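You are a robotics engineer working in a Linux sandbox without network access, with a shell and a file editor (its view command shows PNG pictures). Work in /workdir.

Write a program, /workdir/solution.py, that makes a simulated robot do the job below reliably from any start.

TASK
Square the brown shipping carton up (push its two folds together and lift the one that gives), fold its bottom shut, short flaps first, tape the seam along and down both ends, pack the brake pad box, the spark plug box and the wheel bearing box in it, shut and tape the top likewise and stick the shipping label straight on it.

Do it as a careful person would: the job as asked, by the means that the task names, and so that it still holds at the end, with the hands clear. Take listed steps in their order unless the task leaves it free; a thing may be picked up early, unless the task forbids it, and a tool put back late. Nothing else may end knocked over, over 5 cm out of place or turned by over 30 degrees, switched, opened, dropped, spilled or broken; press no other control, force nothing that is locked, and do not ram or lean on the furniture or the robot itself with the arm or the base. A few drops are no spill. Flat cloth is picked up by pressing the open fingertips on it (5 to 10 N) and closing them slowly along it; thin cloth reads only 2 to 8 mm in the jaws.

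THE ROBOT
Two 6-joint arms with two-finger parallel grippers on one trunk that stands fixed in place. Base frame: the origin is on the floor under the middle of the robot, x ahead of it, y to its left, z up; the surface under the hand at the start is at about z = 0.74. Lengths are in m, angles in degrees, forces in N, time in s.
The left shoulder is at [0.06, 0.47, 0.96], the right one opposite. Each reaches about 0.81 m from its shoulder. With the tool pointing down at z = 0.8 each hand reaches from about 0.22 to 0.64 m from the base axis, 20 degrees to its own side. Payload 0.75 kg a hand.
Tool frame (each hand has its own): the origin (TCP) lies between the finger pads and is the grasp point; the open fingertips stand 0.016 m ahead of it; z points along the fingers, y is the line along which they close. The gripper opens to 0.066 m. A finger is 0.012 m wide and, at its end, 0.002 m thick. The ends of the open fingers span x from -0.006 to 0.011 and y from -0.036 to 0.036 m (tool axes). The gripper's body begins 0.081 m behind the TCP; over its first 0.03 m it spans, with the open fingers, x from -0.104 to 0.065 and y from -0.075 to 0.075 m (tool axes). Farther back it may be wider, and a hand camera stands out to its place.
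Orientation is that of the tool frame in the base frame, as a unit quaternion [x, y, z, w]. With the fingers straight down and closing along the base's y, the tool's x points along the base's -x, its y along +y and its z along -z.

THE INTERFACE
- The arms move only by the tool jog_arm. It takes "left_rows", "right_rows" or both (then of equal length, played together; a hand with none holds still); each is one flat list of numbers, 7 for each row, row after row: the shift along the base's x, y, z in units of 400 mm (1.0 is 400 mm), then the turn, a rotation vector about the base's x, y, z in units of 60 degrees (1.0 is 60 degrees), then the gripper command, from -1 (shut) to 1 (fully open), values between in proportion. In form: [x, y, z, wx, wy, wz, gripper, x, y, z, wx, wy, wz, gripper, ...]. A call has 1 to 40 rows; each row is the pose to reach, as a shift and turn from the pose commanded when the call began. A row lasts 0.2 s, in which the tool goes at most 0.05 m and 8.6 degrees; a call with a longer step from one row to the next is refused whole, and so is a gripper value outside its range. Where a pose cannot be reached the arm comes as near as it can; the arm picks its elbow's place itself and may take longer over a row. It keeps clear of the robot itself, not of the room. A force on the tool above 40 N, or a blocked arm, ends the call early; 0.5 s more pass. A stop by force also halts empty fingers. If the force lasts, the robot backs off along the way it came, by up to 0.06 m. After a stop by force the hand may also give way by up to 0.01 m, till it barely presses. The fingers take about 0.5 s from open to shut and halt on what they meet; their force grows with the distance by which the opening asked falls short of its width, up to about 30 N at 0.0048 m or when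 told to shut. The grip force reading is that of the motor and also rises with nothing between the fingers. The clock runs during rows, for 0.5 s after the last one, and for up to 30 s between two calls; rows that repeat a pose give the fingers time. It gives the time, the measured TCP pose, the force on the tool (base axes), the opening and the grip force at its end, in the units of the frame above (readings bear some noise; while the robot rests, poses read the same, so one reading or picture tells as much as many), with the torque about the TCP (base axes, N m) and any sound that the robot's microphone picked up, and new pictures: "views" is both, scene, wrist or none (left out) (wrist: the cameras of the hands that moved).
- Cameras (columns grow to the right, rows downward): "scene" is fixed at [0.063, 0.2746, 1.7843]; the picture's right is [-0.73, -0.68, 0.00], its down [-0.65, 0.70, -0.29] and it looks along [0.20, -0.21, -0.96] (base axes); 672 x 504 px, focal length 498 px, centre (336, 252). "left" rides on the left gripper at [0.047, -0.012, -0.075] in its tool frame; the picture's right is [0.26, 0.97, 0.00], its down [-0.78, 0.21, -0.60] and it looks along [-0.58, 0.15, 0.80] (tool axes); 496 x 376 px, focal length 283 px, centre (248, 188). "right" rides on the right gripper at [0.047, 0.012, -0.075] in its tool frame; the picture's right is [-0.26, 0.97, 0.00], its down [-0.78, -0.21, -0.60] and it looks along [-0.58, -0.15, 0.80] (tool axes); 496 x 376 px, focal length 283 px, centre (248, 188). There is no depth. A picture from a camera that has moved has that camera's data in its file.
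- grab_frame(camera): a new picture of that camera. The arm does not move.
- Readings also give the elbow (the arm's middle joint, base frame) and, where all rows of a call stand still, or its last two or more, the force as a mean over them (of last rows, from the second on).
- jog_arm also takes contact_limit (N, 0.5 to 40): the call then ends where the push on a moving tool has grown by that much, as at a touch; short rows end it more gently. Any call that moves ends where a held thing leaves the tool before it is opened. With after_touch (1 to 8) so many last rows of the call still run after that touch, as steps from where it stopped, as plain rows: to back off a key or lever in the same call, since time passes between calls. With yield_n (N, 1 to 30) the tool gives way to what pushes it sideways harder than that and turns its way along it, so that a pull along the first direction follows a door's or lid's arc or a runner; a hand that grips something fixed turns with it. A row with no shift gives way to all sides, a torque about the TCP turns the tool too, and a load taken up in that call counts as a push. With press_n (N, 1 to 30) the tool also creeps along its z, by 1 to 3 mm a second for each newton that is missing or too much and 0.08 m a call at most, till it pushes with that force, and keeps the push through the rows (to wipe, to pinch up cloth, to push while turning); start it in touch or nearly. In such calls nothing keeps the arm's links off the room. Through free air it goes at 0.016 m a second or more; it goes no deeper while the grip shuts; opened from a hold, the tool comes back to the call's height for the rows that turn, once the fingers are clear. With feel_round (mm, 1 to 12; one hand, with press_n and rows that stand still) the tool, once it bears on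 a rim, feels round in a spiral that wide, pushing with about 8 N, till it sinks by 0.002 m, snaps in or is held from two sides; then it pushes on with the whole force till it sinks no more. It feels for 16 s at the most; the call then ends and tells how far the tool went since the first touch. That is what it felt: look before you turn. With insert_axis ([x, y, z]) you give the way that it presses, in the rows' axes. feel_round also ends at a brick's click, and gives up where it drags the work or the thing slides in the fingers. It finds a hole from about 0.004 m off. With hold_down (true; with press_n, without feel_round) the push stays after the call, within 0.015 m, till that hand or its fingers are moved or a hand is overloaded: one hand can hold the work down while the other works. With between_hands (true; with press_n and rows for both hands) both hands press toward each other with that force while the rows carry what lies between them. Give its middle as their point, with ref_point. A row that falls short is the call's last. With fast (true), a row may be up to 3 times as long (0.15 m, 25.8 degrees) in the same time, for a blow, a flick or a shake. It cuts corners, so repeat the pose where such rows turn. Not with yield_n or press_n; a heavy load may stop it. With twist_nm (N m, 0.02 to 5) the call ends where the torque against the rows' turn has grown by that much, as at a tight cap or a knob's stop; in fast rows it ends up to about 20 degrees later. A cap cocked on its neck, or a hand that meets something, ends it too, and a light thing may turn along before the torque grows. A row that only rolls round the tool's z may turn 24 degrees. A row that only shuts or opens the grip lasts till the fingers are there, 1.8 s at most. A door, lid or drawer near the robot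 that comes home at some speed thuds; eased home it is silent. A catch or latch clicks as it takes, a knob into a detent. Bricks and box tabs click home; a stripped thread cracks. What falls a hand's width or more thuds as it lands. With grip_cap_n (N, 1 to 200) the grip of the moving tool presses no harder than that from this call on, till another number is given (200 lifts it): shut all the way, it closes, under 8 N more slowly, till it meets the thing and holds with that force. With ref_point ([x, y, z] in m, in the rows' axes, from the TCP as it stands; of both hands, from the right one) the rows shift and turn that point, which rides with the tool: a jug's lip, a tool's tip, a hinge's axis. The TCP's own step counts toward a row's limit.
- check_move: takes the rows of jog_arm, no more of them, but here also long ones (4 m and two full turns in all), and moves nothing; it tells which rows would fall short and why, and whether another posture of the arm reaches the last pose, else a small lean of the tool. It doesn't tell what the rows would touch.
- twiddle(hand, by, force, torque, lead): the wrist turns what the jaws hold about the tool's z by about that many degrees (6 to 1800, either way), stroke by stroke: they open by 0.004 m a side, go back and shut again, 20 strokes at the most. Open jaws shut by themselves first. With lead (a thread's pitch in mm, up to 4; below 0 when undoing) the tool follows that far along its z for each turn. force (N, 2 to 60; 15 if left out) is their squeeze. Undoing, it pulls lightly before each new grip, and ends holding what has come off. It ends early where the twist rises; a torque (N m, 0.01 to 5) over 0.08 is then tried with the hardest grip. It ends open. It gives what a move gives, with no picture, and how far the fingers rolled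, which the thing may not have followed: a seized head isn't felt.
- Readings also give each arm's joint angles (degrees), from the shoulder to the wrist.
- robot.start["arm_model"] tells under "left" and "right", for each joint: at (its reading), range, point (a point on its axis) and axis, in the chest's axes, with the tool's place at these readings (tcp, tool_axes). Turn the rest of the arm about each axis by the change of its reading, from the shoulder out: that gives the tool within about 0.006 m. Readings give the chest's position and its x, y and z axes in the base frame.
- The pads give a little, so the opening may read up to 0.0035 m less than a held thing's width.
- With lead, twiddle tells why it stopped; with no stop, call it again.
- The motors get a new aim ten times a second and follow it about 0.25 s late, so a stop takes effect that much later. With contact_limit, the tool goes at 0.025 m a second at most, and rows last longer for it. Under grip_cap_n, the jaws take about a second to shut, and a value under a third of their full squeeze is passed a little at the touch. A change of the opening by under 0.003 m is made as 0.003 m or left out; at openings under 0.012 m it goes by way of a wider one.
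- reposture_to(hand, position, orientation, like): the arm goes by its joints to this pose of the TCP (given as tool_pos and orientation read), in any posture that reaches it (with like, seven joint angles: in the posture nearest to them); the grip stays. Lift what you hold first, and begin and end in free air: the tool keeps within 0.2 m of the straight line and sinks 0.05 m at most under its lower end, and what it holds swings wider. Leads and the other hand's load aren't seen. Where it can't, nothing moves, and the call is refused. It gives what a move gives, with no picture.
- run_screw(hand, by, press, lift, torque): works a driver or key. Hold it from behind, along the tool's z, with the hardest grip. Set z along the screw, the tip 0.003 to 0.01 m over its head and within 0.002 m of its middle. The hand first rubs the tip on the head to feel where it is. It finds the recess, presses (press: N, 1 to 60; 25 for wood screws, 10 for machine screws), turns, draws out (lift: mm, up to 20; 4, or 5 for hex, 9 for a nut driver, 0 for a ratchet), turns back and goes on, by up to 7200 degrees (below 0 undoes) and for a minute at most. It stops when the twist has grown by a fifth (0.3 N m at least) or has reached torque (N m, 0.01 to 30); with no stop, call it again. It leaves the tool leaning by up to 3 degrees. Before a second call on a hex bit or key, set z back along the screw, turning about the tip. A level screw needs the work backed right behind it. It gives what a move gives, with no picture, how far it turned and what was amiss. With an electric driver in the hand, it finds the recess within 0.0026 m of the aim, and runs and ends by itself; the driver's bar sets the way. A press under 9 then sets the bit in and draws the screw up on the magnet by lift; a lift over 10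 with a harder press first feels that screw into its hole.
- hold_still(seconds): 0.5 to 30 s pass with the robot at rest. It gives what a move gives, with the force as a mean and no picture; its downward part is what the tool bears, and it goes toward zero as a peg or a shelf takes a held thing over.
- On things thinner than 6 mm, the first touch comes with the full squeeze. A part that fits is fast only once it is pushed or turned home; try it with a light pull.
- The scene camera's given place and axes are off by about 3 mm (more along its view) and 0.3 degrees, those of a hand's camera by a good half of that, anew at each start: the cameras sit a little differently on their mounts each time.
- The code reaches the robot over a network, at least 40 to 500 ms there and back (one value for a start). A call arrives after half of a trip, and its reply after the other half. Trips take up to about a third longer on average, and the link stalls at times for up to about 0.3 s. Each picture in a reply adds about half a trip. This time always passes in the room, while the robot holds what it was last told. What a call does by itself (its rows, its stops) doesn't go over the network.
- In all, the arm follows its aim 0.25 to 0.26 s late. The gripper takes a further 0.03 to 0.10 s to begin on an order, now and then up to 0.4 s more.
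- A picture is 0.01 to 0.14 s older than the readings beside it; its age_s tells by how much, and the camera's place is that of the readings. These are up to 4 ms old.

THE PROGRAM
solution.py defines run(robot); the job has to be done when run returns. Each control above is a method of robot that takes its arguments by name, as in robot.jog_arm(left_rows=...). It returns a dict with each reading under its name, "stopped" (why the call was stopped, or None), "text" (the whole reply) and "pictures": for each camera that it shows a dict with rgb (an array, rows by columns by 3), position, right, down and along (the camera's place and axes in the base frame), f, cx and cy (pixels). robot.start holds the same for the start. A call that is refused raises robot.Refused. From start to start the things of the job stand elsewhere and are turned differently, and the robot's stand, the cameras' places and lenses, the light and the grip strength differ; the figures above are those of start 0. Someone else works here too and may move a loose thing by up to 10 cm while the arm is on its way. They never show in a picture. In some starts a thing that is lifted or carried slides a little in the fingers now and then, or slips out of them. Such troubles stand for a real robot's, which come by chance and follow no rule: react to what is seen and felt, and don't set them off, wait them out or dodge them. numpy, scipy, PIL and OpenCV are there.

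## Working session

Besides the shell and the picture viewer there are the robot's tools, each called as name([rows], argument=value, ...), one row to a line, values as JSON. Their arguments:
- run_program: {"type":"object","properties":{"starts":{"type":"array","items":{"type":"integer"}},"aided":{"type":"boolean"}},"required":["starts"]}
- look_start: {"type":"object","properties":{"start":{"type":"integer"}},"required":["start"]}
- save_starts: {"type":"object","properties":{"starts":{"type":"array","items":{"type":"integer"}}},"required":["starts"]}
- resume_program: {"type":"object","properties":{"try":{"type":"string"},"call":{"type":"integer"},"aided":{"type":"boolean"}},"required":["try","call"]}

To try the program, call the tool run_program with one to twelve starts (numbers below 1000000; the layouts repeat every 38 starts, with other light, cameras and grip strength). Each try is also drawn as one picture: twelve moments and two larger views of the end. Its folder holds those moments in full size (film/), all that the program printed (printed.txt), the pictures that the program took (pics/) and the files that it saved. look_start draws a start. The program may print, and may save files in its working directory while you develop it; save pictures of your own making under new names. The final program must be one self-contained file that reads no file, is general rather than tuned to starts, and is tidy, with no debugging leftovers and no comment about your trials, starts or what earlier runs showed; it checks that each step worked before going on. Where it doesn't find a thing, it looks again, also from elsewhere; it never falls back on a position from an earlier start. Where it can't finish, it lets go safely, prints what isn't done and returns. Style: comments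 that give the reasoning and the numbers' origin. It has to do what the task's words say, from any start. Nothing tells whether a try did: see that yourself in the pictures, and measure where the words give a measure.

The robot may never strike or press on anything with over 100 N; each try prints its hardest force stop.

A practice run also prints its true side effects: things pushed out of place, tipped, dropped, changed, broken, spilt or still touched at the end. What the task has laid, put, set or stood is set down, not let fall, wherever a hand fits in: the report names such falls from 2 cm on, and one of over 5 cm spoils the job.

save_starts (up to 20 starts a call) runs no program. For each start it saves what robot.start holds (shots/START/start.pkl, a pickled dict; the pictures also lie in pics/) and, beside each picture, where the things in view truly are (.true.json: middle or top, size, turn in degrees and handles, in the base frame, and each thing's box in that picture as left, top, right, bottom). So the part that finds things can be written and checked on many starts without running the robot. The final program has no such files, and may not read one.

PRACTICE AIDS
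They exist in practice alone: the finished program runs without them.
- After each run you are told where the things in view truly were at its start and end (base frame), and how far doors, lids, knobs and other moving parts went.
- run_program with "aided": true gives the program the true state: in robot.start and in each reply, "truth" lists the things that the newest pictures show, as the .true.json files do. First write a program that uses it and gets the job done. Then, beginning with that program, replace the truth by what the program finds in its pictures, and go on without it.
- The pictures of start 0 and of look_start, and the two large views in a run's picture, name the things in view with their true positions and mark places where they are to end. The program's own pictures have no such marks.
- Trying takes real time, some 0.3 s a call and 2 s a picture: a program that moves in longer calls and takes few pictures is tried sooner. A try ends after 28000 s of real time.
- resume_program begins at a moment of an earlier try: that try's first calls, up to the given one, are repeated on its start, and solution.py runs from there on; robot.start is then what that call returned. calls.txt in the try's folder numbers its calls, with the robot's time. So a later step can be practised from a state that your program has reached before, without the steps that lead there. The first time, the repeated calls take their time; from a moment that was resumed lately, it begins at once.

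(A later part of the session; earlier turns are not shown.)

```bash
cd /workdir; cat src/p3_eyes.py
```

```text
# ------------------------------------------------------------------ seeing

# Colours as the logarithms of red over green, blue over green and green, less those of the green
# table. That takes out the light and each camera's cast. Read off pictures of the things.
TONES = {'table': [(0, 0, 0), (0, 0, -0.8)], 'card': [(0.43, -0.08, -0.15), (0.42, -0.06, -0.8)], 'tape': [(0.63, -0.36, -0.3)],
         'red': [(1.15, 0.14, -0.8), (0.7, 0.2, -0.2)], 'yellow': [(0.36, -0.95, 0.3), (0.28, -0.5, 0.2)],
         'blue': [(-0.3, 0.8, -0.5), (0.0, 0.55, -0.1)], 'white': [(0.21, 0.24, 0.5)], 'dark': [(0.2, 0.28, -0.8)]}
TAPE_COLOURS = ['tape', 'yellow', 'red']       # from near by, its gloss and its shadows differ that much
BOX_COLOURS = {'brake pad box': 'red', 'spark plug box': 'yellow', 'wheel bearing box': 'blue'}


class View:
    """A picture, sorted by colour, with its camera. Where it shows too little of the table,
    some points on the card have to be given."""

    def __init__(self, picture, card=None):
        self.eye = np.array(picture['position'], float)
        self.axes = np.array([picture[k] for k in ('right', 'down', 'along')], float)
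        self.focal, self.middle = picture['f'], np.array([picture['cx'], picture['cy']]) - 0.5
        logs = np.log(cv2.GaussianBlur(np.asarray(picture['rgb'], np.float32), (0, 0), 0.7) + 4)
        tone = np.dstack([logs[..., 0] - logs[..., 1], logs[..., 2] - logs[..., 1], logs[..., 1]])
        if card is None:
            sample = tone[::4, ::4].reshape(-1, 3)
            sample = sample[sample[:, 2] > 3.6]
            green = sample[:, 0] + 0.5 * sample[:, 1] + 0.5 * np.abs(sample[:, 1] - sample[:, 0] + 0.16)
            table = np.median(sample[green < np.percentile(green, 12)], axis=0)
            for _ in range(2):
                table = np.median(sample[np.linalg.norm(sample[:, :2] - table[:2], axis=1) < 0.12], axis=0)
        else:
            table = np.median([self.sample(tone[..., k], card) for k in range(3)], axis=1) - TONES['card'][0]
        self.tone = tone - table
        self.rgb = np.asarray(picture['rgb'])  # DEBUG
        self.unlike = {name: np.min([np.linalg.norm((self.tone - t) * [1, 1, 0.25], axis=2) for t in tones], axis=0)
                       for name, tones in TONES.items()}

    def mask(self, *names):
        """For each pixel, from 0 to 1, how far it has one of these colours rather than another."""
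        own = np.min([self.unlike[n] for n in names], axis=0)
        other = np.min([d for n, d in self.unlike.items() if n not in names], axis=0)
        return np.clip(0.5 + (other - own) / 0.3, 0, 1).astype(np.float32)

    def pixels(self, points):
        seen = (points - self.eye) @ self.axes.T
        return self.middle + self.focal * seen[..., :2] / np.maximum(seen[..., 2:], 0.01)

    def sample(self, mask, points):
        return lookup(mask, self.pixels(points))

    def plan(self, mask, spot, along, across, height):
        """The mask as seen from straight above, on a grid of distances from a spot."""
        return self.sample(mask, spot(0, 0, height) + np.multiply.outer(along, spot.u)[:, None] + np.multiply.outer(across, spot.v))

    def search(self, parts, turns):
        """The spot at which a thing matches best, and how well, from 0 to 1. Each part is a mask,
        the height at which it lies, and a function that tells whether a place is on it or in the
        margin round it (1 and -1)."""
        step, origin = 0.005, Spot((0, 0), 0)
        xs, ys = np.arange(0.1, 0.85, step), np.arange(-0.7, 0.7, step)
        plans = [self.plan(mask, origin, xs, ys, height) for mask, height, _ in parts]
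        x, y = np.mgrid[-56:57, -56:57] * step
        best = -np.inf, None
        for yaw in turns:
            score = 0
            for plan, (_, _, shape) in zip(plans, parts):
                kernel = shape(x * cos(yaw) + y * sin(yaw), y * cos(yaw) - x * sin(yaw))
                kernel = (kernel > 0) / np.sum(kernel > 0) - (kernel < 0) / max(np.sum(kernel < 0), 1)
                score = score + cv2.filter2D(plan, -1, kernel, borderType=cv2.BORDER_CONSTANT) / len(parts)
            i, j = np.unravel_index(score.argmax(), score.shape)
            best = max(best, (score[i, j], Spot((xs[i], ys[j]), yaw)), key=lambda b: b[0])
        return best[::-1]

    def cover(self, bodies):
        """The pixels that convex bodies cover. Each body is given by its corners."""
        cover = np.zeros(self.tone.shape[:2], np.float32)
        for body in bodies:
            cv2.fillConvexPoly(cover, cv2.convexHull(np.int32(np.clip(self.pixels(body), -2000, 2000) * 16)), 1, shift=4)
        return cover

    def overlay(self, mask, bodies, guess, spread):
        """Shift the figures of bodies(*figures) till these cover as much of the mask, and as little
        else, as they can. This finds a large thing from far off. Gives the figures and their merit."""
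        gain, count = mask - 0.5, len(guess)
        found = optimize.minimize(lambda change: -np.vdot(self.cover(bodies(*(guess + change * spread))), gain), np.zeros(count),
                                  method='Nelder-Mead', options={'initial_simplex': np.eye(count + 1, count, -1), 'xatol': 0.05, 'fatol': 20})
        return guess + found.x * spread, -found.fun

    def outline(self, bodies):
        """Points on the outer outline of convex bodies: the two corners that a point lies between,
        how far along, and the outward normal in the picture."""
        rows, first = [], 0
        for body in bodies:
            seen = self.pixels(body)
            hull = cv2.convexHull(seen.astype(np.float32), returnPoints=False)[:, 0]
            for a, b in zip(hull, np.roll(hull, 1)):
                run = seen[b] - seen[a]
                count = min(int(np.linalg.norm(run) / 2.5), 40)
                for share in (np.arange(count) + 0.5) / max(count, 1):
                    normal = unit([run[1], -run[0]])
                    normal *= np.sign(normal @ (seen[a] - seen.mean(axis=0)))
                    rows.append((first + a, first + b, share, *normal, *(seen[a] + share * run + 2 * normal)))
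            first += len(body)
        rows = np.array(rows).reshape(-1, 7)
        cover = np.uint8(self.cover(bodies))
        cv2.drawContours(cover, cv2.findContours(cover, cv2.RETR_EXTERNAL, cv2.CHAIN_APPROX_SIMPLE)[0], -1, 1, cv2.FILLED)
        rows = rows[lookup(1.0 - cover, rows[:, 5:]) > 0.5]
        return rows[:, 0].astype(int), rows[:, 1].astype(int), rows[:, 2:3], rows[:, 3:5]

    def fit(self, mask, bodies, guess, spread, reach):
        """Shift the figures of bodies(*figures) till the outline lies on the mask's edges. Spread is
        how far each figure may be off; reach, in m, how far edges are sought at first. Gives the
        figures and the share of the outline that was found where it should be."""
        figures, change = np.array(guess, float), np.zeros(len(guess))
        scale = self.focal / np.linalg.norm(np.vstack(bodies(*figures)).mean(axis=0) - self.eye)
        for window in np.geomspace(max(reach * scale, 3), 2.5, 6):
            a, b, share, normals = self.outline(bodies(*figures))
            if len(a) < 10:
                return figures, 0.0

            def places(figures):
                points = np.vstack(bodies(*figures))
                return self.pixels(points[a] + share * (points[b] - points[a]))

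            edges, strength = nearest_edges(mask, places(figures), normals, window)

            def misses(change):
                return np.r_[((places(guess + change * spread) - edges) * normals).sum(axis=1)[strength > 0.4], change]

            change = optimize.least_squares(misses, change, loss='cauchy', f_scale=window / 3, max_nfev=8).x
            figures = guess + change * spread
        return figures, np.sum(np.abs(misses(change)[:-len(change)]) < 2.2) / len(a)

    def best_lines(self, images, lines, reach, play=0):
        """The lines along which these images are greatest, up to reach pixels beside those between
        pairs of points. They shift together, give or take play. Gives for each its pair of points,
        a pixel on it, its normal, and the image's mean there."""
        seen, offsets = self.pixels(np.array(lines)), np.arange(-reach, reach + 1.0)[:, None]
        sideways = offsets * unit((seen[:, 1] - seen[:, 0]).sum(axis=0)[::-1] * [1, -1])
        scores = [np.mean([lookup(image, (start + sideways)[:, None] * (1 - f) + (end + sideways) * f) for f in np.linspace(0, 1, 50)], axis=0)
                  for image, (start, end) in zip(images, seen)]
        together = sum(ndimage.maximum_filter(score, 2 * play + 1) for score in scores)
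        near = ndimage.maximum_filter(together == together.max(), 2 * play + 1)
        found = []
        for ends, (start, end), score in zip(lines, seen, scores):
            i, j = np.unravel_index(np.where(near, score, -1).argmax(), score.shape)
            found.append((ends, start + sideways[i], unit((end + sideways[j] - start - sideways[i])[::-1] * [1, -1]), score[i, j]))
        return found

    def settle_on(self, carton, top, ahead, taped):
        """Correct the pose of a camera that looks along the shut flaps (ahead: 1, back: -1), from the end
        of the carton and the dark line of the seam, or the tape's edges. Tells whether these were seen."""
        def falling(image, ends, outward):
            away = unit(np.diff(self.pixels(ends[0] + np.outer([0, 0.01], outward)), axis=0)[0])
            return -np.tensordot(away[::-1], np.gradient(cv2.GaussianBlur(image, (0, 0), 1.5)), 1)

        light = self.tone[..., 2].astype(np.float32)
        bare, card = (self.mask(*colours) * np.clip(2.5 * (light + 1.3), 0, 1) for colours in (['card'], ['card', *TAPE_COLOURS]))
        rim = np.array([carton(ahead * (HALF_LONG + 0.002), across, top) for across in (-0.055, 0.055)])
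        lines = self.best_lines([falling(card if ahead > 0 else bare, rim, Z)], [rim], 40)
        if taped:
            orange, inside = np.clip(self.tone[..., 0] - self.tone[..., 1], 0.4, 1), cv2.erode(cv2.blur(card, (5, 5)), np.ones((9, 9)))
            edges = [np.array([carton(along, side * TAPE_WIDTH / 2, top) for along in ((-0.075, 0.05) if ahead > 0 else (-0.05, -0.105))])
                     for side in (-1, 1)]
            found = self.best_lines([falling(orange, edge, side * carton.v) * inside for edge, side in zip(edges, (-1, 1))], edges, 80, 12)
            clear, faint = sorted(found, key=lambda line: -line[3])     # one edge may be lost in the tape's gloss
            lines += [clear, faint] if faint[3] > 0.008 else [clear]
        else:
            seam = np.array([carton(along, 0, top) for along in (-0.05, 0.05)])
            groove = np.minimum(cv2.morphologyEx(light, cv2.MORPH_BLACKHAT, np.ones((13, 13))), 0.6) * cv2.blur(card, (21, 21))
            lines += self.best_lines([cv2.GaussianBlur(groove, (0, 0), 1)], [seam], 80)
        eye, axes, spread = self.eye, self.axes, np.array([0.008, 0.008, 0.003, 4, 4, 4])

        def misses(figures):
            self.eye, self.axes = eye + figures[:3], turned(axes.T, figures[3:]).T
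            return np.hstack([(self.pixels(ends) - pixel) @ normal / 1.5 for ends, pixel, normal, _ in lines] + [figures / spread])

        figures = optimize.least_squares(misses, np.zeros(6), x_scale=spread).x
        print('seam', np.round(figures[:3] * 1000), np.round(figures[3:], 1), np.round([l[3] for l in lines], 2), round(np.linalg.norm(misses(figures)), 1))  # DEBUG
        keep(self, [np.vstack([l[0], l[0] + 1e-4]) for l in lines])  # DEBUG
        seen = np.linalg.norm(misses(figures)) < 5 and all(line[3] > least for line, least in zip(lines, (0.025, 0.015 if taped else 0.12)))
        if not seen:
            self.eye, self.axes = eye, axes
        return seen

    def fit_pose(self, colours, bodies, point, spread, frame=np.eye(3), shifts=None):
        """How far these bodies have to shift, and to turn about a point, to match the picture.
        The spread, the other shifts to begin from and the turn are in the axes of the frame."""
        def moved(*figures):
            return [point + frame @ figures[:3] + (body - point) @ turned(np.eye(3), frame @ figures[3:]).T for body in bodies]

        mask, best = self.mask(*colours), (None, -1)
        for first in [np.zeros(3)] + (shifts or [0.022 * heading(a) for a in range(0, 360, 60)]):
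            best = max(best, self.fit(mask, moved, np.r_[first, 0, 0, 0], spread, 0.02), key=lambda fit: fit[1])
            if best[1] > 0.78:
                break
        figures, share = best
        print('close', np.round(figures[:3] * 1000), np.round(figures[3:], 1), round(share, 2))  # DEBUG
        keep(self, moved(*figures))  # DEBUG
        return frame @ figures[:3], figures[3:], share * (np.linalg.norm(figures[:3]) < 0.05)


def lookup(image, pixels):
    return ndimage.map_coordinates(image, np.moveaxis(pixels[..., ::-1], -1, 0), order=1)


def nearest_edges(mask, pixels, normals, window):
    """Where the mask falls most steeply along each normal, within so many pixels, and by how much."""
    offsets = np.arange(-window - 2, window + 2.1, 0.25)
    profile = lookup(mask, pixels[:, None] + offsets[:, None] * normals[:, None])
    step = ndimage.correlate1d(profile, np.r_[np.linspace(0, 1, 8), 0, np.linspace(-1, 0, 8)] / 4, axis=1)[:, 8:-8]
    found = offsets[8:-8][(step - 0.25 * np.abs(offsets[8:-8]) / window).argmax(axis=1)]
    return pixels + found[:, None] * normals, step.max(axis=1)


def oblong(length, width, margin, along=0.0, across=0.0):
    def shape(x, y):
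        beyond = np.maximum(np.abs(x - along) - length / 2, np.abs(y - across) - width / 2)
        return 2 * (beyond < 0) - 1 * (beyond < margin)
    return shape


def ring(inner, outer):
    def shape(x, y):
        radius = np.hypot(x - GUN_HUB[0], y - GUN_HUB[1])
        return 1 * ((radius >= inner) & (radius < outer))
    return shape


def cuboid(spot, length, width, foot, top):
    return spot.placed(corners([-length / 2, length / 2], [-width / 2, width / 2], [foot, top]))


def lying_bodies(x, y, yaw, corner):
    """The carton on its side. The spot is the middle of the wall that lies on the table."""
    spot, rise = Spot((x, y), yaw), 2 * HALF_WIDE * (cos(corner) * X + sin(corner) * Z)
    base = corners([-HALF_LONG, HALF_LONG], [-FLAT_DEPTH, FLAT_DEPTH], [TABLE + BOARD])
    base[:, 0] += np.sign(base[:, 0]) * max(BOARD * sin(corner), 0.001)
    return [spot.placed(np.vstack([base - BOARD * sin(corner) * Z, base + rise + BOARD * sin(corner) * Z]))]


def carton_bodies(spot, corner, hinge, short, long):
    """The four walls down to the table, and the upper flaps at their angles from upright."""
    side, end = spot.u, heading(spot.yaw + corner)
    bodies = []
    for out, half, run, length, angle, top in ((side, HALF_LONG, end, HALF_WIDE, short, hinge - BOARD),
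                                               (end, HALF_WIDE, side, HALF_LONG, long, hinge)):
        for sign in (-1, 1):
            crease = spot(0, 0, top) + sign * (half + BOARD) * out + np.outer([-1, 1], (length + 0.002) * run)
            bodies += [np.vstack([crease, crease + (TABLE - top) * Z]),
                       np.vstack([crease, crease + FLAP * (cos(angle) * Z - sin(angle) * sign * out)])]
    return bodies + [np.vstack(bodies[::2])] * (hinge == UPRIGHT)       # with its bottom shut, the table doesn't show inside


def gun_bodies(x, y, yaw, rise=0.0):
    """The red parts of the gun: its handle and the hub of its roll."""
    spot = Spot((x, y), yaw)
    hub = np.array([spot(GUN_HUB[0] + HUB_RADIUS * cos(a), GUN_HUB[1] + HUB_RADIUS * sin(a), 0.796) for a in range(0, 360, 20)])
    return [cuboid(spot.moved(-0.089, -0.017), 0.128, 0.022, GUN_MIDDLE - 0.014, GUN_MIDDLE + 0.014) + rise * Z, hub + rise * Z]


def tape_bodies():
    """The roll, the tape that runs from it, and the roller, in the gun's frame from the roller."""
    def drum(centre, radius):
        return np.array([np.r_[centre[:2], z] + radius * heading(a) for a in range(0, 360, 15) for z in (-TAPE_WIDTH / 2, TAPE_WIDTH / 2)])

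    roller = drum(GUN_ROLLER, ROLLER_RADIUS)
    return [body - GUN_ROLLER for body in (drum(GUN_HUB, ROLL_RADIUS), np.vstack([roller, drum(GUN_HUB + 0.05 * heading(45)[:2], 0.005)]))]


def find_lying(view):
    """The carton on its side, the angle between its walls, and how much of its outline fits.
    Leaning right over, it would look as it does when flat, so the angle is bounded."""
    card, fits = view.mask('card'), []
    for corner in (10, 50, 90):
        rise, run = 2 * HALF_WIDE * sin(corner), 2 * HALF_WIDE * cos(corner)
        shape = oblong(2 * HALF_LONG + run, 2 * FLAT_DEPTH, 0.025, run / 2)
        spot, _ = view.search([(card, TABLE + BOARD + rise / 2, shape)], range(-132, -47, 12))
        fits.append(view.overlay(card, lambda x, y, yaw, corner: lying_bodies(x, y, yaw, np.clip(corner, 2, 125)),
                                 (*spot.centre[:2], spot.yaw, corner), (0.03, 0.03, 8, 15)))
    x, y, yaw, corner = max(fits, key=lambda fit: fit[1])[0]
    corner = np.clip(corner, 2, 125)
    (x, y, yaw, corner), share = view.fit(card, lying_bodies, (x, y, yaw, corner), (0.01, 0.01, 4, 1 + corner / 15), 0.012)
    keep(view, lying_bodies(x, y, yaw, corner))  # DEBUG
    return Spot((x, y), yaw), max(corner, 2), share


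def find_errors(shots, carton):
    """The joints' errors that explain pictures of the flat carton from the hands, how far it lies from
    where the scene camera shows it, and the share of its outline that fits. A shot is an arm, its
    joint angles and its view."""
    left, under, over, right = ((along, TABLE + BOARD + height) for along, height in
                                ((-HALF_LONG, 0), (HALF_LONG, 0), (2 * HALF_WIDE - HALF_LONG, 0.006), (2 * HALF_WIDE + HALF_LONG, 0.006)))
    boards = [np.vstack([corners([along], [-depth, depth], [height, height + thickness]) for along, height in hinges])
              for *hinges, depth, thickness in ((left, under, FLAT_DEPTH, -BOARD), (under, right, FLAT_DEPTH - BOARD, -BOARD),
                                                (left, over, FLAT_DEPTH - BOARD, BOARD), (over, right, FLAT_DEPTH, BOARD))]
    cameras = [(view.eye, view.axes) for _, _, view in shots]
    masks = [np.maximum(view.mask('card'), 0.5 * view.mask('dark')) for _, _, view in shots]     # the fingers make no edges
    spread = np.r_[JOINT_ERRORS, JOINT_ERRORS, 0.006, 0.006, 0.4]

    def apply(figures):
        for (arm, joints, view), camera in zip(shots, cameras):
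            view.eye, view.axes = arm.carried(*camera, joints, figures[:6] if arm.side > 0 else figures[6:12])
        return carton.moved(*figures[12:])

    def misses(change):
        spot = apply(change * spread)
        return np.hstack([((view.pixels(spot.placed(points)) - edges) * normals).sum(axis=1) for view, points, edges, normals in seen] + [PRIOR * change])

    change = np.zeros(len(spread))
    for window in (50, 30, 15, 8, 5, 4):
        spot, seen, sought = apply(change * spread), [], 0
        for (_, _, view), mask in zip(shots, masks):
            a, b, share, normals = view.outline([spot.placed(board) for board in boards])
            points = np.vstack(boards)[a] * (1 - share) + np.vstack(boards)[b] * share
            edges, strength = nearest_edges(mask, view.pixels(spot.placed(points)), normals, window)
            seen.append((view, *(values[strength > 0.55] for values in (points, edges, normals))))
            sought += len(points)
        change = optimize.least_squares(misses, change, loss='soft_l1', f_scale=window / 4, max_nfev=6).x
    errors = change * spread
    return errors[:12].reshape(2, 6), apply(errors).centre - carton.centre, np.sum(np.abs(misses(change)) < 3) / sought


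def find_standing(view, near, hinge, flaps):
    """The standing carton, the angle between its walls, and how much of its outline fits."""
    card, best = view.mask('card', 'tape'), (None, None, -1)

    def bodies(x, y, yaw, corner, long):
        return carton_bodies(Spot((x, y), yaw), corner, hinge, flaps[0], long)

    for along, across, turn in [(0, 0, 0), (0, 0, -20), (0, 0, 20), (0.05, 0, 0), (-0.05, 0, 0), (0, 0.05, 0), (0, -0.05, 0), (0, 0, -45), (0, 0, 45), (0, 0, 90)]:
        start = near.moved(along, across, turn)
        (x, y, yaw, corner, _), share = view.fit(card, bodies, (*start.centre[:2], start.yaw, 90, flaps[1]), (0.04, 0.04, 15, 12, 3), 0.04)
        best = max(best, (Spot((x, y), yaw), corner, share), key=lambda b: b[2])
        if best[2] > 0.8:
            break
    return best


def find_on_end(view, near):
    """The carton standing on an end wall, with its open top facing away from the robot."""
    def bodies(x, y, yaw, shear, flaps):
        spot = Spot((x, y), yaw)
        body = cuboid(spot.moved(flaps / 2), WALL + FLAP + BOARD + flaps, 2 * (HALF_WIDE + BOARD), TABLE, TABLE + 2 * (HALF_LONG + BOARD))
        return [body + shear * np.outer(body[:, 2] - TABLE - HALF_LONG, spot.v)]

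    starts = [near.moved(along, 0, 12) for along in (0.03, -0.02, 0.08)]
    figures, share = max((view.fit(view.mask('card', 'tape'), bodies, (*start.centre[:2], start.yaw, 0, 0), (0.04, 0.04, 15, 0.05, 0.004), 0.04)
                          for start in starts), key=lambda fit: fit[1])
    keep(view, bodies(*figures)); print('on end', np.round(figures, 3), share)  # DEBUG
    return Spot(figures[:2], figures[2]), share


def taped(view, start, end, across):
    """The share of a narrow band between two points that shows the colour of tape."""
    band = np.linspace(start, end, 50)[:, None] + np.outer(np.linspace(-0.008, 0.008, 5), across)
    print('strip', np.mean(view.sample(view.mask('tape'), band) > 0.5))  # DEBUG
    return np.mean(view.sample(view.mask('tape'), band) > 0.5)


def find_roller(view, carton, place):
    """The roller of the raked gun, seen from the front, and how well it matches: a patch of tape,
    the bare black rubber over it, and the tape that comes from the roll over that."""
    across, up = np.meshgrid(np.arange(-70, 71), np.arange(-50, 61), indexing='ij')       # in mm
    points = place + 0.008 * carton.u + 0.001 * (across[..., None] * carton.v + up[..., None] * Z)
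    front, best = view.sample(view.mask('card', *TAPE_COLOURS), points), (-1, place)
    a, b = np.mgrid[-40:41, -40:41]
    for slope in range(-15, 16, 3):
        x, y = np.abs(a * cos(slope) + b * sin(slope)), b * cos(slope) - a * sin(slope)
        on = [(x < 24) & (np.abs(y) < 6.5), (x < 12) & (np.abs(y - 23) < 4)]
        off = [(x < 22) & (np.abs(y - 12) < 4.5), (np.abs(x - 28) < 4) & (np.abs(y - 3) < 3)]
        score = cv2.filter2D(front, -1, (sum(m / m.sum() for m in on) - sum(m / m.sum() for m in off)) / 2, borderType=cv2.BORDER_CONSTANT)
        i, j = np.unravel_index(score.argmax(), score.shape)
        best = max(best, (score[i, j], points[i, j] - 0.008 * carton.u), key=lambda b: b[0])
    return best[::-1]


def find_gun(view):
    red = view.mask('red')
    spot, match = view.search([(red, GUN_MIDDLE + 0.01, oblong(0.128, 0.026, 0.015, -0.089, -0.017)), (red, 0.796, ring(0, 0.035)),
                               (view.mask('tape'), 0.796, ring(0.041, 0.055))], range(-180, 180, 8))
    (x, y, yaw), share = view.fit(red, gun_bodies, (*spot.centre[:2], spot.yaw), (0.02, 0.02, 10), 0.012)
    return Spot((x, y), yaw), share * (match > 0.4)


def find_box(view, name):
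    length, width, height = BOXES[name]
    own, printed = view.mask(BOX_COLOURS[name]), view.mask(BOX_COLOURS[name], 'white')
    spot, match = view.search([(own, TABLE + height, oblong(length, width, 0)), (printed, TABLE + height, oblong(length, width, 0.015)),
                               (view.mask('table'), TABLE + height, lambda x, y: 1 * (oblong(length, width, 0.02)(x, y) < 0))],
                              range(-90, 90, 10))
    (x, y, yaw), share = view.fit(printed, lambda x, y, yaw: [cuboid(Spot((x, y), yaw), length, width, TABLE, TABLE + height)],
                                  (*spot.centre[:2], spot.yaw), (0.02, 0.02, 15), 0.012)
    return Spot((x, y), yaw), share * (match > 0.4)


def find_label(view):
    """Its yaw points from the end that stands out over the feeder to the other."""
    top, white = TABLE + FEEDER[2], view.mask('white')
    spot, match = view.search([(white, top, oblong(*LABEL, 0.02)), (view.mask('dark', 'white'), top, oblong(*FEEDER[:2], 0.03, FEEDER_BEHIND))],
                              range(-180, 180, 8))
    (x, y, yaw), share = view.fit(white, lambda x, y, yaw: [cuboid(Spot((x, y), yaw), *LABEL, top, top)],
                                  (*spot.centre[:2], spot.yaw), (0.02, 0.02, 10), 0.012)
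    return Spot((x, y), yaw), share * (match > 0.4)


def find_stuck_label(view, near, top):
    (x, y, yaw), share = view.fit(view.mask('white'), lambda x, y, yaw: [cuboid(Spot((x, y), yaw), *LABEL, top, top)],
                                  (*near.centre[:2], near.yaw), (0.03, 0.03, 15), 0.03)
    return Spot((x, y), yaw), share


def find_thing(view, name):
    return find_gun(view) if name == 'gun' else find_label(view) if name == 'label' else find_box(view, name)


def find_table_edge(view):
    """The table's front edge runs along y."""
    xs = np.arange(0.1, 0.45, 0.002)
    green = view.plan(view.mask('table'), Spot((0, 0), 0), xs, np.arange(-0.55, 0.55, 0.005), TABLE).mean(axis=1)
    return xs[3 + (green[6:] - green[:-6]).argmax()]
```

```bash
cd /workdir; sed -n 1,420p src/p4_job.py
```

```text
# ------------------------------------------------------------------ the job

GUN_SEAT = tilt(0, 44, 180)
OPEN_FLAPS, SHORT_SHUT, RESTING, SHUT = (0, 0), (94, 0), (94, 53), (94, 90)     # the short and long flaps' angles
# Opening the carton: the angle of its walls, the left hand's lean, and the newtons along it and down,
# which balance its creases (0.42 N m in all) and its weight.
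OPENING = [(2, 33, 0, 0), (2, 33, 14, 0), (8, 33, 14, 1), (16, 33, 13, 1.5), (22, 33, 12, 2), (32, 33, 9, 1.5),
           (44, 33, 7, 1), (56, 33, 6, 1), (68, 33, 5, 1.5), (80, 36, 4, 3), (92, 44, 3, 7)]


class Job:
    def __init__(self, robot):
        self.rig = Rig(robot)
        self.left, self.right = self.arms = self.rig.arms
        self.things = {}        # where the loose things were last seen
        self.taken_from = {}    # the poses in which boxes were picked up
        self.carton = self.work = self.edge = self.view = self.gun_home = self.seat = None
        self.hinge, self.raised = BOTTOM_UP, (0, 0)

    def both(self, poses, steps, **options):
        """Move both hands through poses(*step), which gives a waypoint for each."""
        way = [poses(*step) for step in steps]
        self.rig.move({arm: [w[arm] for w in way] for arm in way[0]}, **{'touching': True, 'turn': 20, 'speed': 0.05, **options})

    def rise(self, height, *arms):
        self.rig.move({arm: (np.r_[arm.aim[0][:2], max(arm.aim[0][2], height)], None, None, np.zeros(3))
                       for arm in arms or self.arms})

    def park(self, *arms):
        """From here the arms hide nothing on the table from the scene camera."""
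        poses = {arm: (np.array([0.22, 0.58 * arm.side, 1.06]), tilt(35 * arm.side, 0), OPEN) for arm in arms or self.arms}
        away = {arm: pose for arm, pose in poses.items() if np.linalg.norm(arm.pos - pose[0]) > 0.03}
        if away:
            self.rig.travel(away)

    def recover(self):
        for _ in range(3):
            try:
                return self.let_go()
            except (Trouble, self.rig.robot.Refused) as trouble:
                print(f'Trying to let go: {trouble}.')

    def let_go(self):
        """After trouble: back away from whatever the hands touch, and put down what they hold."""
        rig, left, right = self.rig, self.left, self.right
        for arm in self.arms:
            if arm.width < 0.004 and arm.holding != 'label':
                arm.holding, arm.load = None, 0.0
        empty = [arm for arm in self.arms if not arm.holding and arm.pos[2] < 1.04]
        rig.move({arm: [(arm.pos, arm.axes, min(arm.width + 0.025, OPEN), np.zeros(3)), (arm.pos, None)] for arm in empty}, touching=True, wait=3)
        for arm in empty:
            arm.contact = TIP
        rig.move({arm: (arm.pos - 0.025 * arm.axes[:, 2] + 0.005 * Z, None) for arm in empty}, speed=0.05)
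        self.rise(TABLE + 0.32)
        if right.holding == 'gun':
            self.return_gun()
        for arm in self.arms:
            if arm.holding in BOXES:
                grip, axes = self.taken_from[arm.holding]
                rig.travel({arm: (grip + 0.06 * Z, axes)}, 0.18)
                rig.move({arm: (grip, axes)}, speed=0.04, touching=True)
                arm.holding = None
                rig.grip(arm, OPEN)
                self.rise(TABLE + 0.25, arm)
        left.holding = None
        self.park()

    def nearer_arm(self, spot):
        return self.left if spot.centre[1] > 0 else self.right

    def obstacles(self, *but):
        return [block for name, spot in self.things.items() if name not in but for block in blocks(name, spot)]

    # -------------------------------------------------------------- looking

    def scene(self):
        """A picture of the table with the arms out of the way."""
        self.park()
        self.view = View(self.rig.look())
        return self.view

    def confirm(self, carton):
        """If someone has moved the carton while the hands were on their way, the table shows where card was."""
        grid = carton, *[np.arange(-0.3, 0.3, 0.004)] * 2, TABLE
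        card = self.view.plan(self.view.mask('card') * (self.view.tone[..., 2] > -0.9), *grid)
        now = View(self.rig.look())
        bared = ndimage.binary_erosion((card > 0.7) & (now.plan(now.mask('table'), *grid) > 0.7))
        print('bared', bared.sum())  # DEBUG
        if bared.sum() > 30:
            raise Trouble('the carton has been moved')

    def survey(self):
        view = self.scene()
        self.edge = find_table_edge(view)
        # Here both arms reach every step of the work, and the carton does not tip over the table's edge.
        self.work = Spot((max(0.35, self.edge + 0.095), 0.005), -21)
        for name in ('gun', 'label', *BOXES):
            self.locate(name, view)
        return view

    def locate(self, name, view=None):
        """Where a loose thing is now. What the scene camera can't see is sought with the hands'
        cameras, beginning where the likeliest match was."""
        spot, share = find_thing(view or self.scene(), name)
        self.report(name, spot, share)  # DEBUG
        outlooks = [np.array([x, y * side, 1.05]) for x, y in ((0.3, 0.25), (0.42, 0.25), (0.3, 0.42), (0.42, 0.42)) for side in (1, -1)]
        outlooks.sort(key=lambda place: np.linalg.norm(place + 0.05 * X - spot.centre))
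        while share < 0.5:
            if not outlooks:
                raise Trouble(f'the {name} is not to be seen')
            arm = self.left if outlooks[0][1] > 0 else self.right
            self.park(*(a for a in self.arms if a is not arm))
            self.rig.travel({arm: (outlooks.pop(0), tilt(0, -10), OPEN)})
            spot, share = find_thing(View(self.rig.look(arm.name)), name)
            self.report(name, spot, share)  # DEBUG
        self.things[name] = spot
        return spot

    def look_closely(self, arm, colours, bodies, point):
        """Find a thing, given as its bodies where it is thought to be, with the camera of the hand that
        is about to take it. That cancels the errors of the scene camera and of the arm's readings.
        Gives what to add to a point of the thing, and to its yaw, to get the hand's aim."""
        shift, turn, share = View(self.rig.look(arm.name)).fit_pose(colours, bodies, point, (0.03, 0.03, 0.006, 3, 3, 8))
        if share < 0.5:
            raise Trouble('it is not where it was seen')
        return arm.pos + (point + shift - arm.pos) @ turned(np.eye(3), turn) - point, turn[2]

    def find_carton(self, *states, view=None):
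        """The standing carton, with its flaps in one of these states."""
        view = view or self.scene()
        spot, corner, share = max((find_standing(view, self.carton, self.hinge, flaps) for flaps in states), key=lambda fit: fit[2])
        keep(view, carton_bodies(spot, corner, self.hinge, *states[0]))  # DEBUG
        self.report('carton', spot, share, corner)  # DEBUG
        if share < 0.55:
            raise Trouble('the carton does not stand as it should')
        self.carton = spot
        return spot

    # -------------------------------------------------------------- squaring

    def find_lying(self):
        spot, corner, share = find_lying(self.scene())
        self.report('lying', spot, share, corner)  # DEBUG
        if share < 0.5:
            raise Trouble('the carton is not to be seen on its side')
        return spot, corner

    def square(self):
        self.survey()
        carton, corner = self.find_lying()
        for _ in range(2):
            goal = self.room_to_square(carton)
            if corner > 15 or goal is carton:
                break
            print('goal', goal)  # DEBUG
            self.slide_flat(carton, goal)
            carton, corner = self.find_lying()
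        if corner < 15 and self.clear_folds(carton):
            carton, corner = self.find_lying()
        if corner < 76:
            self.push_open(carton, corner)
        if not 76 <= self.find_lying()[1] <= 108:
            raise Trouble('the carton does not stay open')

    def in_folds(self, carton, corner, lean, along=0, down=0, outside=0.0, raised=(0, 0), start=2):
        """Poses with a fingertip in the groove of each fold, pushing toward each other. The right hand is
        open and hooks its outer finger under its fold. The left one is shut, to stay clear of the rising wall."""
        # The left hand needs room to lean, so it shoves the carton to the right while that is still easy.
        before, now = np.interp([start, corner], [20, 44], [0, np.clip(carton.centre[1] + 0.03, 0, 0.05)])
        low = carton(now - before - HALF_LONG, 0, TABLE + 0.002)
        high = low + 2 * HALF_LONG * carton.u + 2 * HALF_WIDE * (cos(corner) * carton.u + sin(corner) * Z) + 0.001 * Z
        low = low + 0.002 * (lean - OPENING[0][1]) * Z      # as it leans, it climbs the wall to keep its rail over the boxes
        poses = {}
        for arm, place, angle, up, opening in zip(self.arms, (low, high), (lean, 18), raised, (0.0, OPEN)):
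            inward = arm.side * carton.u
            axes = tilt(azimuth(inward), angle, -90 * arm.side)
            poses[arm] = (*at(place - outside * inward + up * Z, axes, jaw(axes, -inward, 0, opening)), opening,
                          along * inward - down * (arm is self.right) * Z)
        return poses

    def hands_at_folds(self, y):
        """The hands' low points while they open a carton that lies so far to the left, in its frame."""
        spot = Spot((0, y), 0)
        poses = [self.in_folds(spot, *OPENING[0], outside=0.02)] + [self.in_folds(spot, *step) for step in OPENING]
        points = np.vstack([hand_points(*pose) for both in poses for pose in both.values()]) - spot.centre
        return points[points[:, 2] < TABLE + 0.09]

    def room_to_square(self, carton):
        """The place near the flat carton's own at which the hands get at both folds."""
        obstacles, hands = self.obstacles(), functools.cache(self.hands_at_folds)
        farthest = max(0.56, carton.placed(FLAT_RIM)[:, 0].max())       # the leaflet's stand is beyond

        def cost(spot):
            rim = spot.placed(FLAT_RIM)
            short = (max(0, 0.012 - clearance(spot.placed(hands(spot.centre[1])), obstacles))
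                     + max(0, 0.010 - clearance(np.vstack([rim, carton.toward(spot, 0.5).placed(FLAT_RIM)]), obstacles))
                     + max(0, rim[:, 0].max() - farthest) + max(0, self.edge - 0.02 - rim[:, 0].min()))
            awkward = max(0, 0.35 - spot.centre[0]) + max(0, abs(spot.centre[1] - 0.04) - 0.07)       # for the arms
            moved = np.linalg.norm(spot.centre - carton.centre) + 0.002 * abs(spot.yaw - carton.yaw)
            return short + 0.3 * awkward + 0.03 * moved + 0.003 * (moved > 0) + 0.0005 * max(0, abs(spot.yaw + 90) - 10)

        self.cost = cost  # DEBUG
        return min([carton] + [Spot(carton.centre + [dx, dy, 0], yaw) for dx in np.arange(-5, 4) * 0.025
                               for dy in np.arange(-7, 8) * 0.012 for yaw in [carton.yaw, *range(-104, -75, 7)]], key=cost)

    def clear_folds(self, carton):
        """Move boxes off that are still in the hands' way. Tells whether there were any."""
        needed = carton.placed(self.hands_at_folds(carton.centre[1]))
        near = [name for name in BOXES if clearance(needed, blocks(name, self.things[name])) < 0.009]
        for name in near:
            self.slide_box(name, Block(carton.moved(HALF_WIDE), 2 * FLAT_SPAN, 2 * FLAT_DEPTH, TABLE + 0.02),
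                           lambda spot: clearance(needed, blocks(name, spot)))
            self.locate(name)
        return bool(near)

    def slide_flat(self, start, goal):
        """The pads grip the board better than the table does, as long as the hands are upright."""
        def on_top(spot, height, newtons):
            return {arm: (*at(spot(HALF_WIDE - 0.12 * arm.side, 0, TABLE + height), tilt(spot.yaw + 90, 0)), OPEN, -newtons * Z)
                    for arm in self.arms}

        self.rig.travel(on_top(start, 0.12, 0))
        self.confirm(start)
        self.rig.place(on_top(start, 0.03, 0))
        self.both(on_top, [(start, 0.01, 0), (start, 0.01, 6)], speed=0.03)
        self.both(on_top, [(goal, 0.01, 6), (goal, 0.01, 0), (goal, 0.03, 0)], speed=0.04, turn=10)
        self.rise(TABLE + 0.15)

    def push_open(self, carton, corner):
        """Push the folds together while lifting the right one, and lean the carton on past square,
        for its creases spring back by about 44 degrees."""
        rig, left, right = self.rig, self.left, self.right

        corner = 2 if corner < 15 else corner       # seen from above, the first degrees hardly show
        lean = np.interp(corner, *np.array(OPENING).T[:2])

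        def beside(outside, raised):
            return self.in_folds(carton, corner, lean, 0, 0, outside, raised, corner)

        rig.travel(beside(0.02, (0.13 + 0.1 * sin(corner), 0.13)))
        self.confirm(carton)
        rig.place(beside(0.02, (0.015, 0.012)), speed=0.1)
        if corner == 2:     # where the fingertips read when they are on the table tells their true height
            rig.move(beside(0.02, (-0.008, -0.016)), speed=0.02, touching=True)
            self.raised = [(arm.pos + arm.axes @ jaw(arm.axes, arm.side * Y, 0, arm.grip))[2] - TABLE for arm in self.arms]
        print('table', np.round(self.raised, 4))  # DEBUG
        for outside in (0.016, 0.012, 0.008, 0.004):
            rig.move(beside(outside, self.raised), speed=0.02)

        def hold(*step):
            return self.in_folds(carton, *step, 0.002, self.raised, corner)

        def lean_on(*steps):
            poses = [hold(angle, 0, *newtons)[right] for angle, *newtons in steps]
            rig.move({right: [right.within_reach(*pose, about=jaw(pose[1], carton.u)) for pose in poses]}, speed=0.06, touching=True)

        for step in OPENING:
            if step[0] >= corner:
                self.both(hold, [step])
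            if step[0] in (22, 68, 92): self.check(step[0])  # DEBUG
        # From here on the push down keeps the carton from sliding, and the left hand is in the way.
        carton = carton.moved(-left.lag() @ carton.u)
        rig.move({left: (left.pos - 0.015 * carton.u + 0.025 * Z, None, None, np.zeros(3))}, speed=0.04, touching=True)
        self.check('off')  # DEBUG
        rig.move({left: [(left.aim[0] + 0.04 * Z, None), (left.aim[0] + 0.12 * Z - 0.075 * carton.u, None)]})
        for angle in (104, 112, 120, 128, 135):
            lean_on((angle, 1 + (angle < 120), 8))
            # The wall is a stiff strut: if it keeps the hand outside its arc, the carton lies farther left than thought.
            outside = -right.lag() @ (cos(angle) * carton.u + sin(angle) * Z)
            print('arc', round(1000 * outside))  # DEBUG
            if outside > 0.002:
                carton = carton.moved(outside * cos(angle) / (cos(angle) ** 2 + 0.05))
        self.check('deep')  # DEBUG
        rig.wait(20)
        lean_on((122, 2, 6), (110, 2, 5), (98, 1, 4), (86, 1, 2), (76, 0, 0))
        self.check('back')  # DEBUG
        self.rise(TABLE + 0.24)

    def stand_up(self):
        """A quarter turn between the hands sets the carton on its top flaps. Lying crosswise on the
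        walls, the jaws also keep the open carton from shearing."""
        view = self.scene()
        lying, corner, share = find_lying(view)
        if self.carton is None or share > find_standing(view, self.carton, self.hinge, OPEN_FLAPS)[2]:
            if corner < 70:
                self.square()
                lying, corner = self.find_lying()
            start, end = lying.moved(0.1 * cos(corner), -0.021, 90), Spot((self.work.centre[0] + 0.07, -0.025), 0)
            self.carton = end.moved(-0.054, 0, -90)
            self.quarter_turn(HALF_LONG, (start, 0.14, 3), (end, 0.161, 3), (-45, 45), 90, OPEN)
        self.find_carton(OPEN_FLAPS)

    # -------------------------------------------------------------- flaps

    def fold_short_flaps(self):
        """Both at once, so that the pushes cancel. A level push would shear the carton, whose
        corners are softer than the flaps' creases, so the fold is begun from above: the sloping
        back of a finger slides down the flap's edge. A crease springs back by 44 degrees, so the
        flaps are held well below level, or the long flaps would jam on them."""
        carton, rig, hinge = self.find_carton(OPEN_FLAPS), self.rig, self.hinge

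        def hands(angle, lean, back=0.0, newtons=4, gap=BOARD):
            """With back, the flap's edge lies that far up the finger; else the tip is on its face.
            The hands' rails pass each other only if the jaws are open or the hands lean outward."""
            poses, opening = {}, OPEN * (angle < 55)
            for arm in self.arms:
                out = -arm.side * carton.u
                point, normal = on_flap(carton, out, hinge, angle, FLAP if back else 0.055, gap)
                # Slanted by 13 degrees, the lump on the hand's side passes inside the upright long flap.
                axes = rot(carton.u, 13) @ tilt(azimuth(-out), lean, -90 * arm.side)
                push = -newtons * (unit(out + Z) if back else normal)
                poses[arm] = (*at(point, axes, jaw(axes, -out, back, opening)), opening, push)
            return poses

        plough = [(0, -12, 0.010, 0), (5, -12, 0.014, 3), (15, -12, 0.020, 3), (25, -12, 0.025, 3), (36, -12, 0, 3)]
        press = [(55, 12), (72, 16), (90, 17), (106, 16), (122, 14), (138, 9), (153, 2)]
        start = hands(0, -12, 0.01, 0, 0.02)
        rig.travel({arm: [(start[arm][0] + 0.04 * Z, start[arm][1], OPEN)] + [hands(*s)[arm] for s in press] for arm in self.arms})
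        self.confirm(carton)
        rig.place(start, speed=0.08)
        self.both(hands, plough, speed=0.025)
        self.check('plough')  # DEBUG
        self.both(hands, press[:1], turn=10)
        self.check('shut')  # DEBUG
        self.both(hands, press[1:] + [(*press[-1], 0, 7)])      # till the fingers' backs lie on the creases
        self.check('deep')  # DEBUG
        rig.wait(14)
        self.both(hands, [(*s, 0, 0) for s in press[-2:0:-1]], speed=0.08)
        self.rise(hinge + FLAP + 0.05)
        self.check('short done')  # DEBUG

    def fold_long_flaps(self):
        """Both at once with the shut fingertips, and held shut long enough for the creases to set.
        They spring back to about 50 degrees, from where one hand can press both down."""
        carton, rig, hinge = self.find_carton(SHORT_SHUT), self.rig, self.hinge
        extra = {arm: np.zeros(3) for arm in self.arms}

        def hands(angle, radius, share=1.0, gap=BOARD):
            poses = {}
            for arm in self.arms:
                out = arm.side * carton.v
                point, normal = on_flap(carton, out, hinge, angle, radius, gap)
                axes = tilt(azimuth(-out) + 40 * (arm is self.left), np.interp(angle, [55, 82], [45, 50]))
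                edge = TIP - 0.006 * np.clip(5 * axes[:, 0] @ normal, -1, 1) * X
                moment = 0.4 * min(angle / 44, 1)       # N m, as a crease resists
                poses[arm] = (*at(point, axes, edge), 0.0, share * (extra[arm] - moment / radius * normal))
            return poses

        steps = [(10, 0.066), (20, 0.065), (30, 0.064), (42, 0.063), (55, 0.062), (70, 0.061), (82, 0.060), (90, 0.060)]
        rig.travel({arm: [hands(0, 0.125, 0, 0.035)[arm]] + [hands(*s)[arm] for s in steps] for arm in self.arms})
        self.confirm(carton)
        rig.place(hands(0, 0.066, 0, 0.024), speed=0.08)
        self.both(hands, [(0, 0.066)], speed=0.02)
        for step in steps:
            self.both(hands, [step], speed=0.03 if step[0] < 60 else 0.05)
            if step[0] in (55, 90): self.check(step[0])  # DEBUG
            for arm in self.arms:       # creases differ: add the push that the hand's lag shows to be missing
                extra[arm] += 0.6 * np.linalg.solve(arm.give() + 0.001 * np.eye(3), arm.lag())
        rig.wait(14)
        self.both(hands, [(80, 0.06, 0.6), (65, 0.06, 0.25), (50, 0.06, 0), (30, 0.06, 0), (30, 0.075, 0, 0.03)])
        self.rise(hinge + FLAP + 0.05)
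        self.check('long done')  # DEBUG

    # -------------------------------------------------------------- turning the carton

    def bring_to_work(self):
        """Pinch a long flap and move the carton by it. The hands reach the long flaps and the seam
        only when the seam points away from the robot."""
        rig, hand = self.rig, self.right

        def pinch(carton, height, opening):
            return carton(0, -HALF_WIDE, self.hinge + height), tilt(carton.yaw + 180, 22), opening

        for _ in range(3):
            start = self.find_carton(OPEN_FLAPS)
            if np.linalg.norm(start.centre - self.work.centre) < 0.016 and abs(start.yaw - self.work.yaw) < 5:
                return
            # Dragging shears the carton; going a little too far and back undoes that.
            way = [pinch(start.toward(self.work, f), 0.0685, 0.0) for f in [*np.linspace(0, 1.2, 13), 1]]
            rig.travel({hand: [pinch(start, 0.135, OPEN)] + way})
            self.confirm(start)
            rig.place({hand: pinch(start, 0.0675, OPEN)}, speed=0.08)
            rig.grip(hand, 0)
            rig.move({hand: way}, turn=20, speed=0.05, touching=True)
            rig.grip(hand, 0.04)
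            self.rise(self.hinge + 0.135, hand)
            self.carton = self.work
        self.find_carton(OPEN_FLAPS)

    def quarter_turn(self, half, first, last, rolls, by, left_opening):
        """Clamp the carton between the hands, turn it and set it down. First and last are the grip's
        spot and height and the hands' pitch. The hands are never quite square to the walls: with
        their jaws parallel, only one fingertip of each may touch, and the carton would swing between
        these two. So the jaws lie crosswise, or one hand is shut."""
        def clamp(share, lift=0.0, gap=0.0, newtons=0):
            grip, pitch, poses = first[0].toward(last[0], share), first[2] + share * (last[2] - first[2]), {}
            # Following this height, the edge over which the carton tips stays level.
            height = TABLE + first[1] * cos(90 * share) + last[1] * sin(90 * share) + lift
            for arm, roll, opening in zip(self.arms, rolls, (left_opening, OPEN)):
                out = arm.side * grip.v
                axes = rot(grip.v, roll + by * share) @ tilt(azimuth(-out), 90)
                axes = rot(grip.u, arm.side * pitch) @ axes
                poses[arm] = (*at(grip(0, 0, height) + (half + BOARD + gap) * out, axes), opening, -newtons * out)
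            return poses

        turn = [(share, 0.022, 0, 9) for share in np.linspace(0, 1, 7)]
        self.rig.travel({arm: [clamp(0, 0.12, 0.03)[arm]] + [clamp(*step)[arm] for step in turn] for arm in self.arms})
        self.confirm(first[0])
        self.rig.place(clamp(0, 0, 0.025))
        self.both(clamp, [(0,), (0, 0, 0, 9)], speed=0.03)
        self.check('clamped')  # DEBUG
        self.both(clamp, turn, speed=0.06, turn=25)
        self.check('turned')  # DEBUG
        self.both(clamp, [(1, -0.008, 0, 9), (1, -0.008), (1, 0, 0.03)], speed=0.03)
        self.check('quarter')  # DEBUG
        self.rise(TABLE + 0.32)

    def turn_over(self):
```

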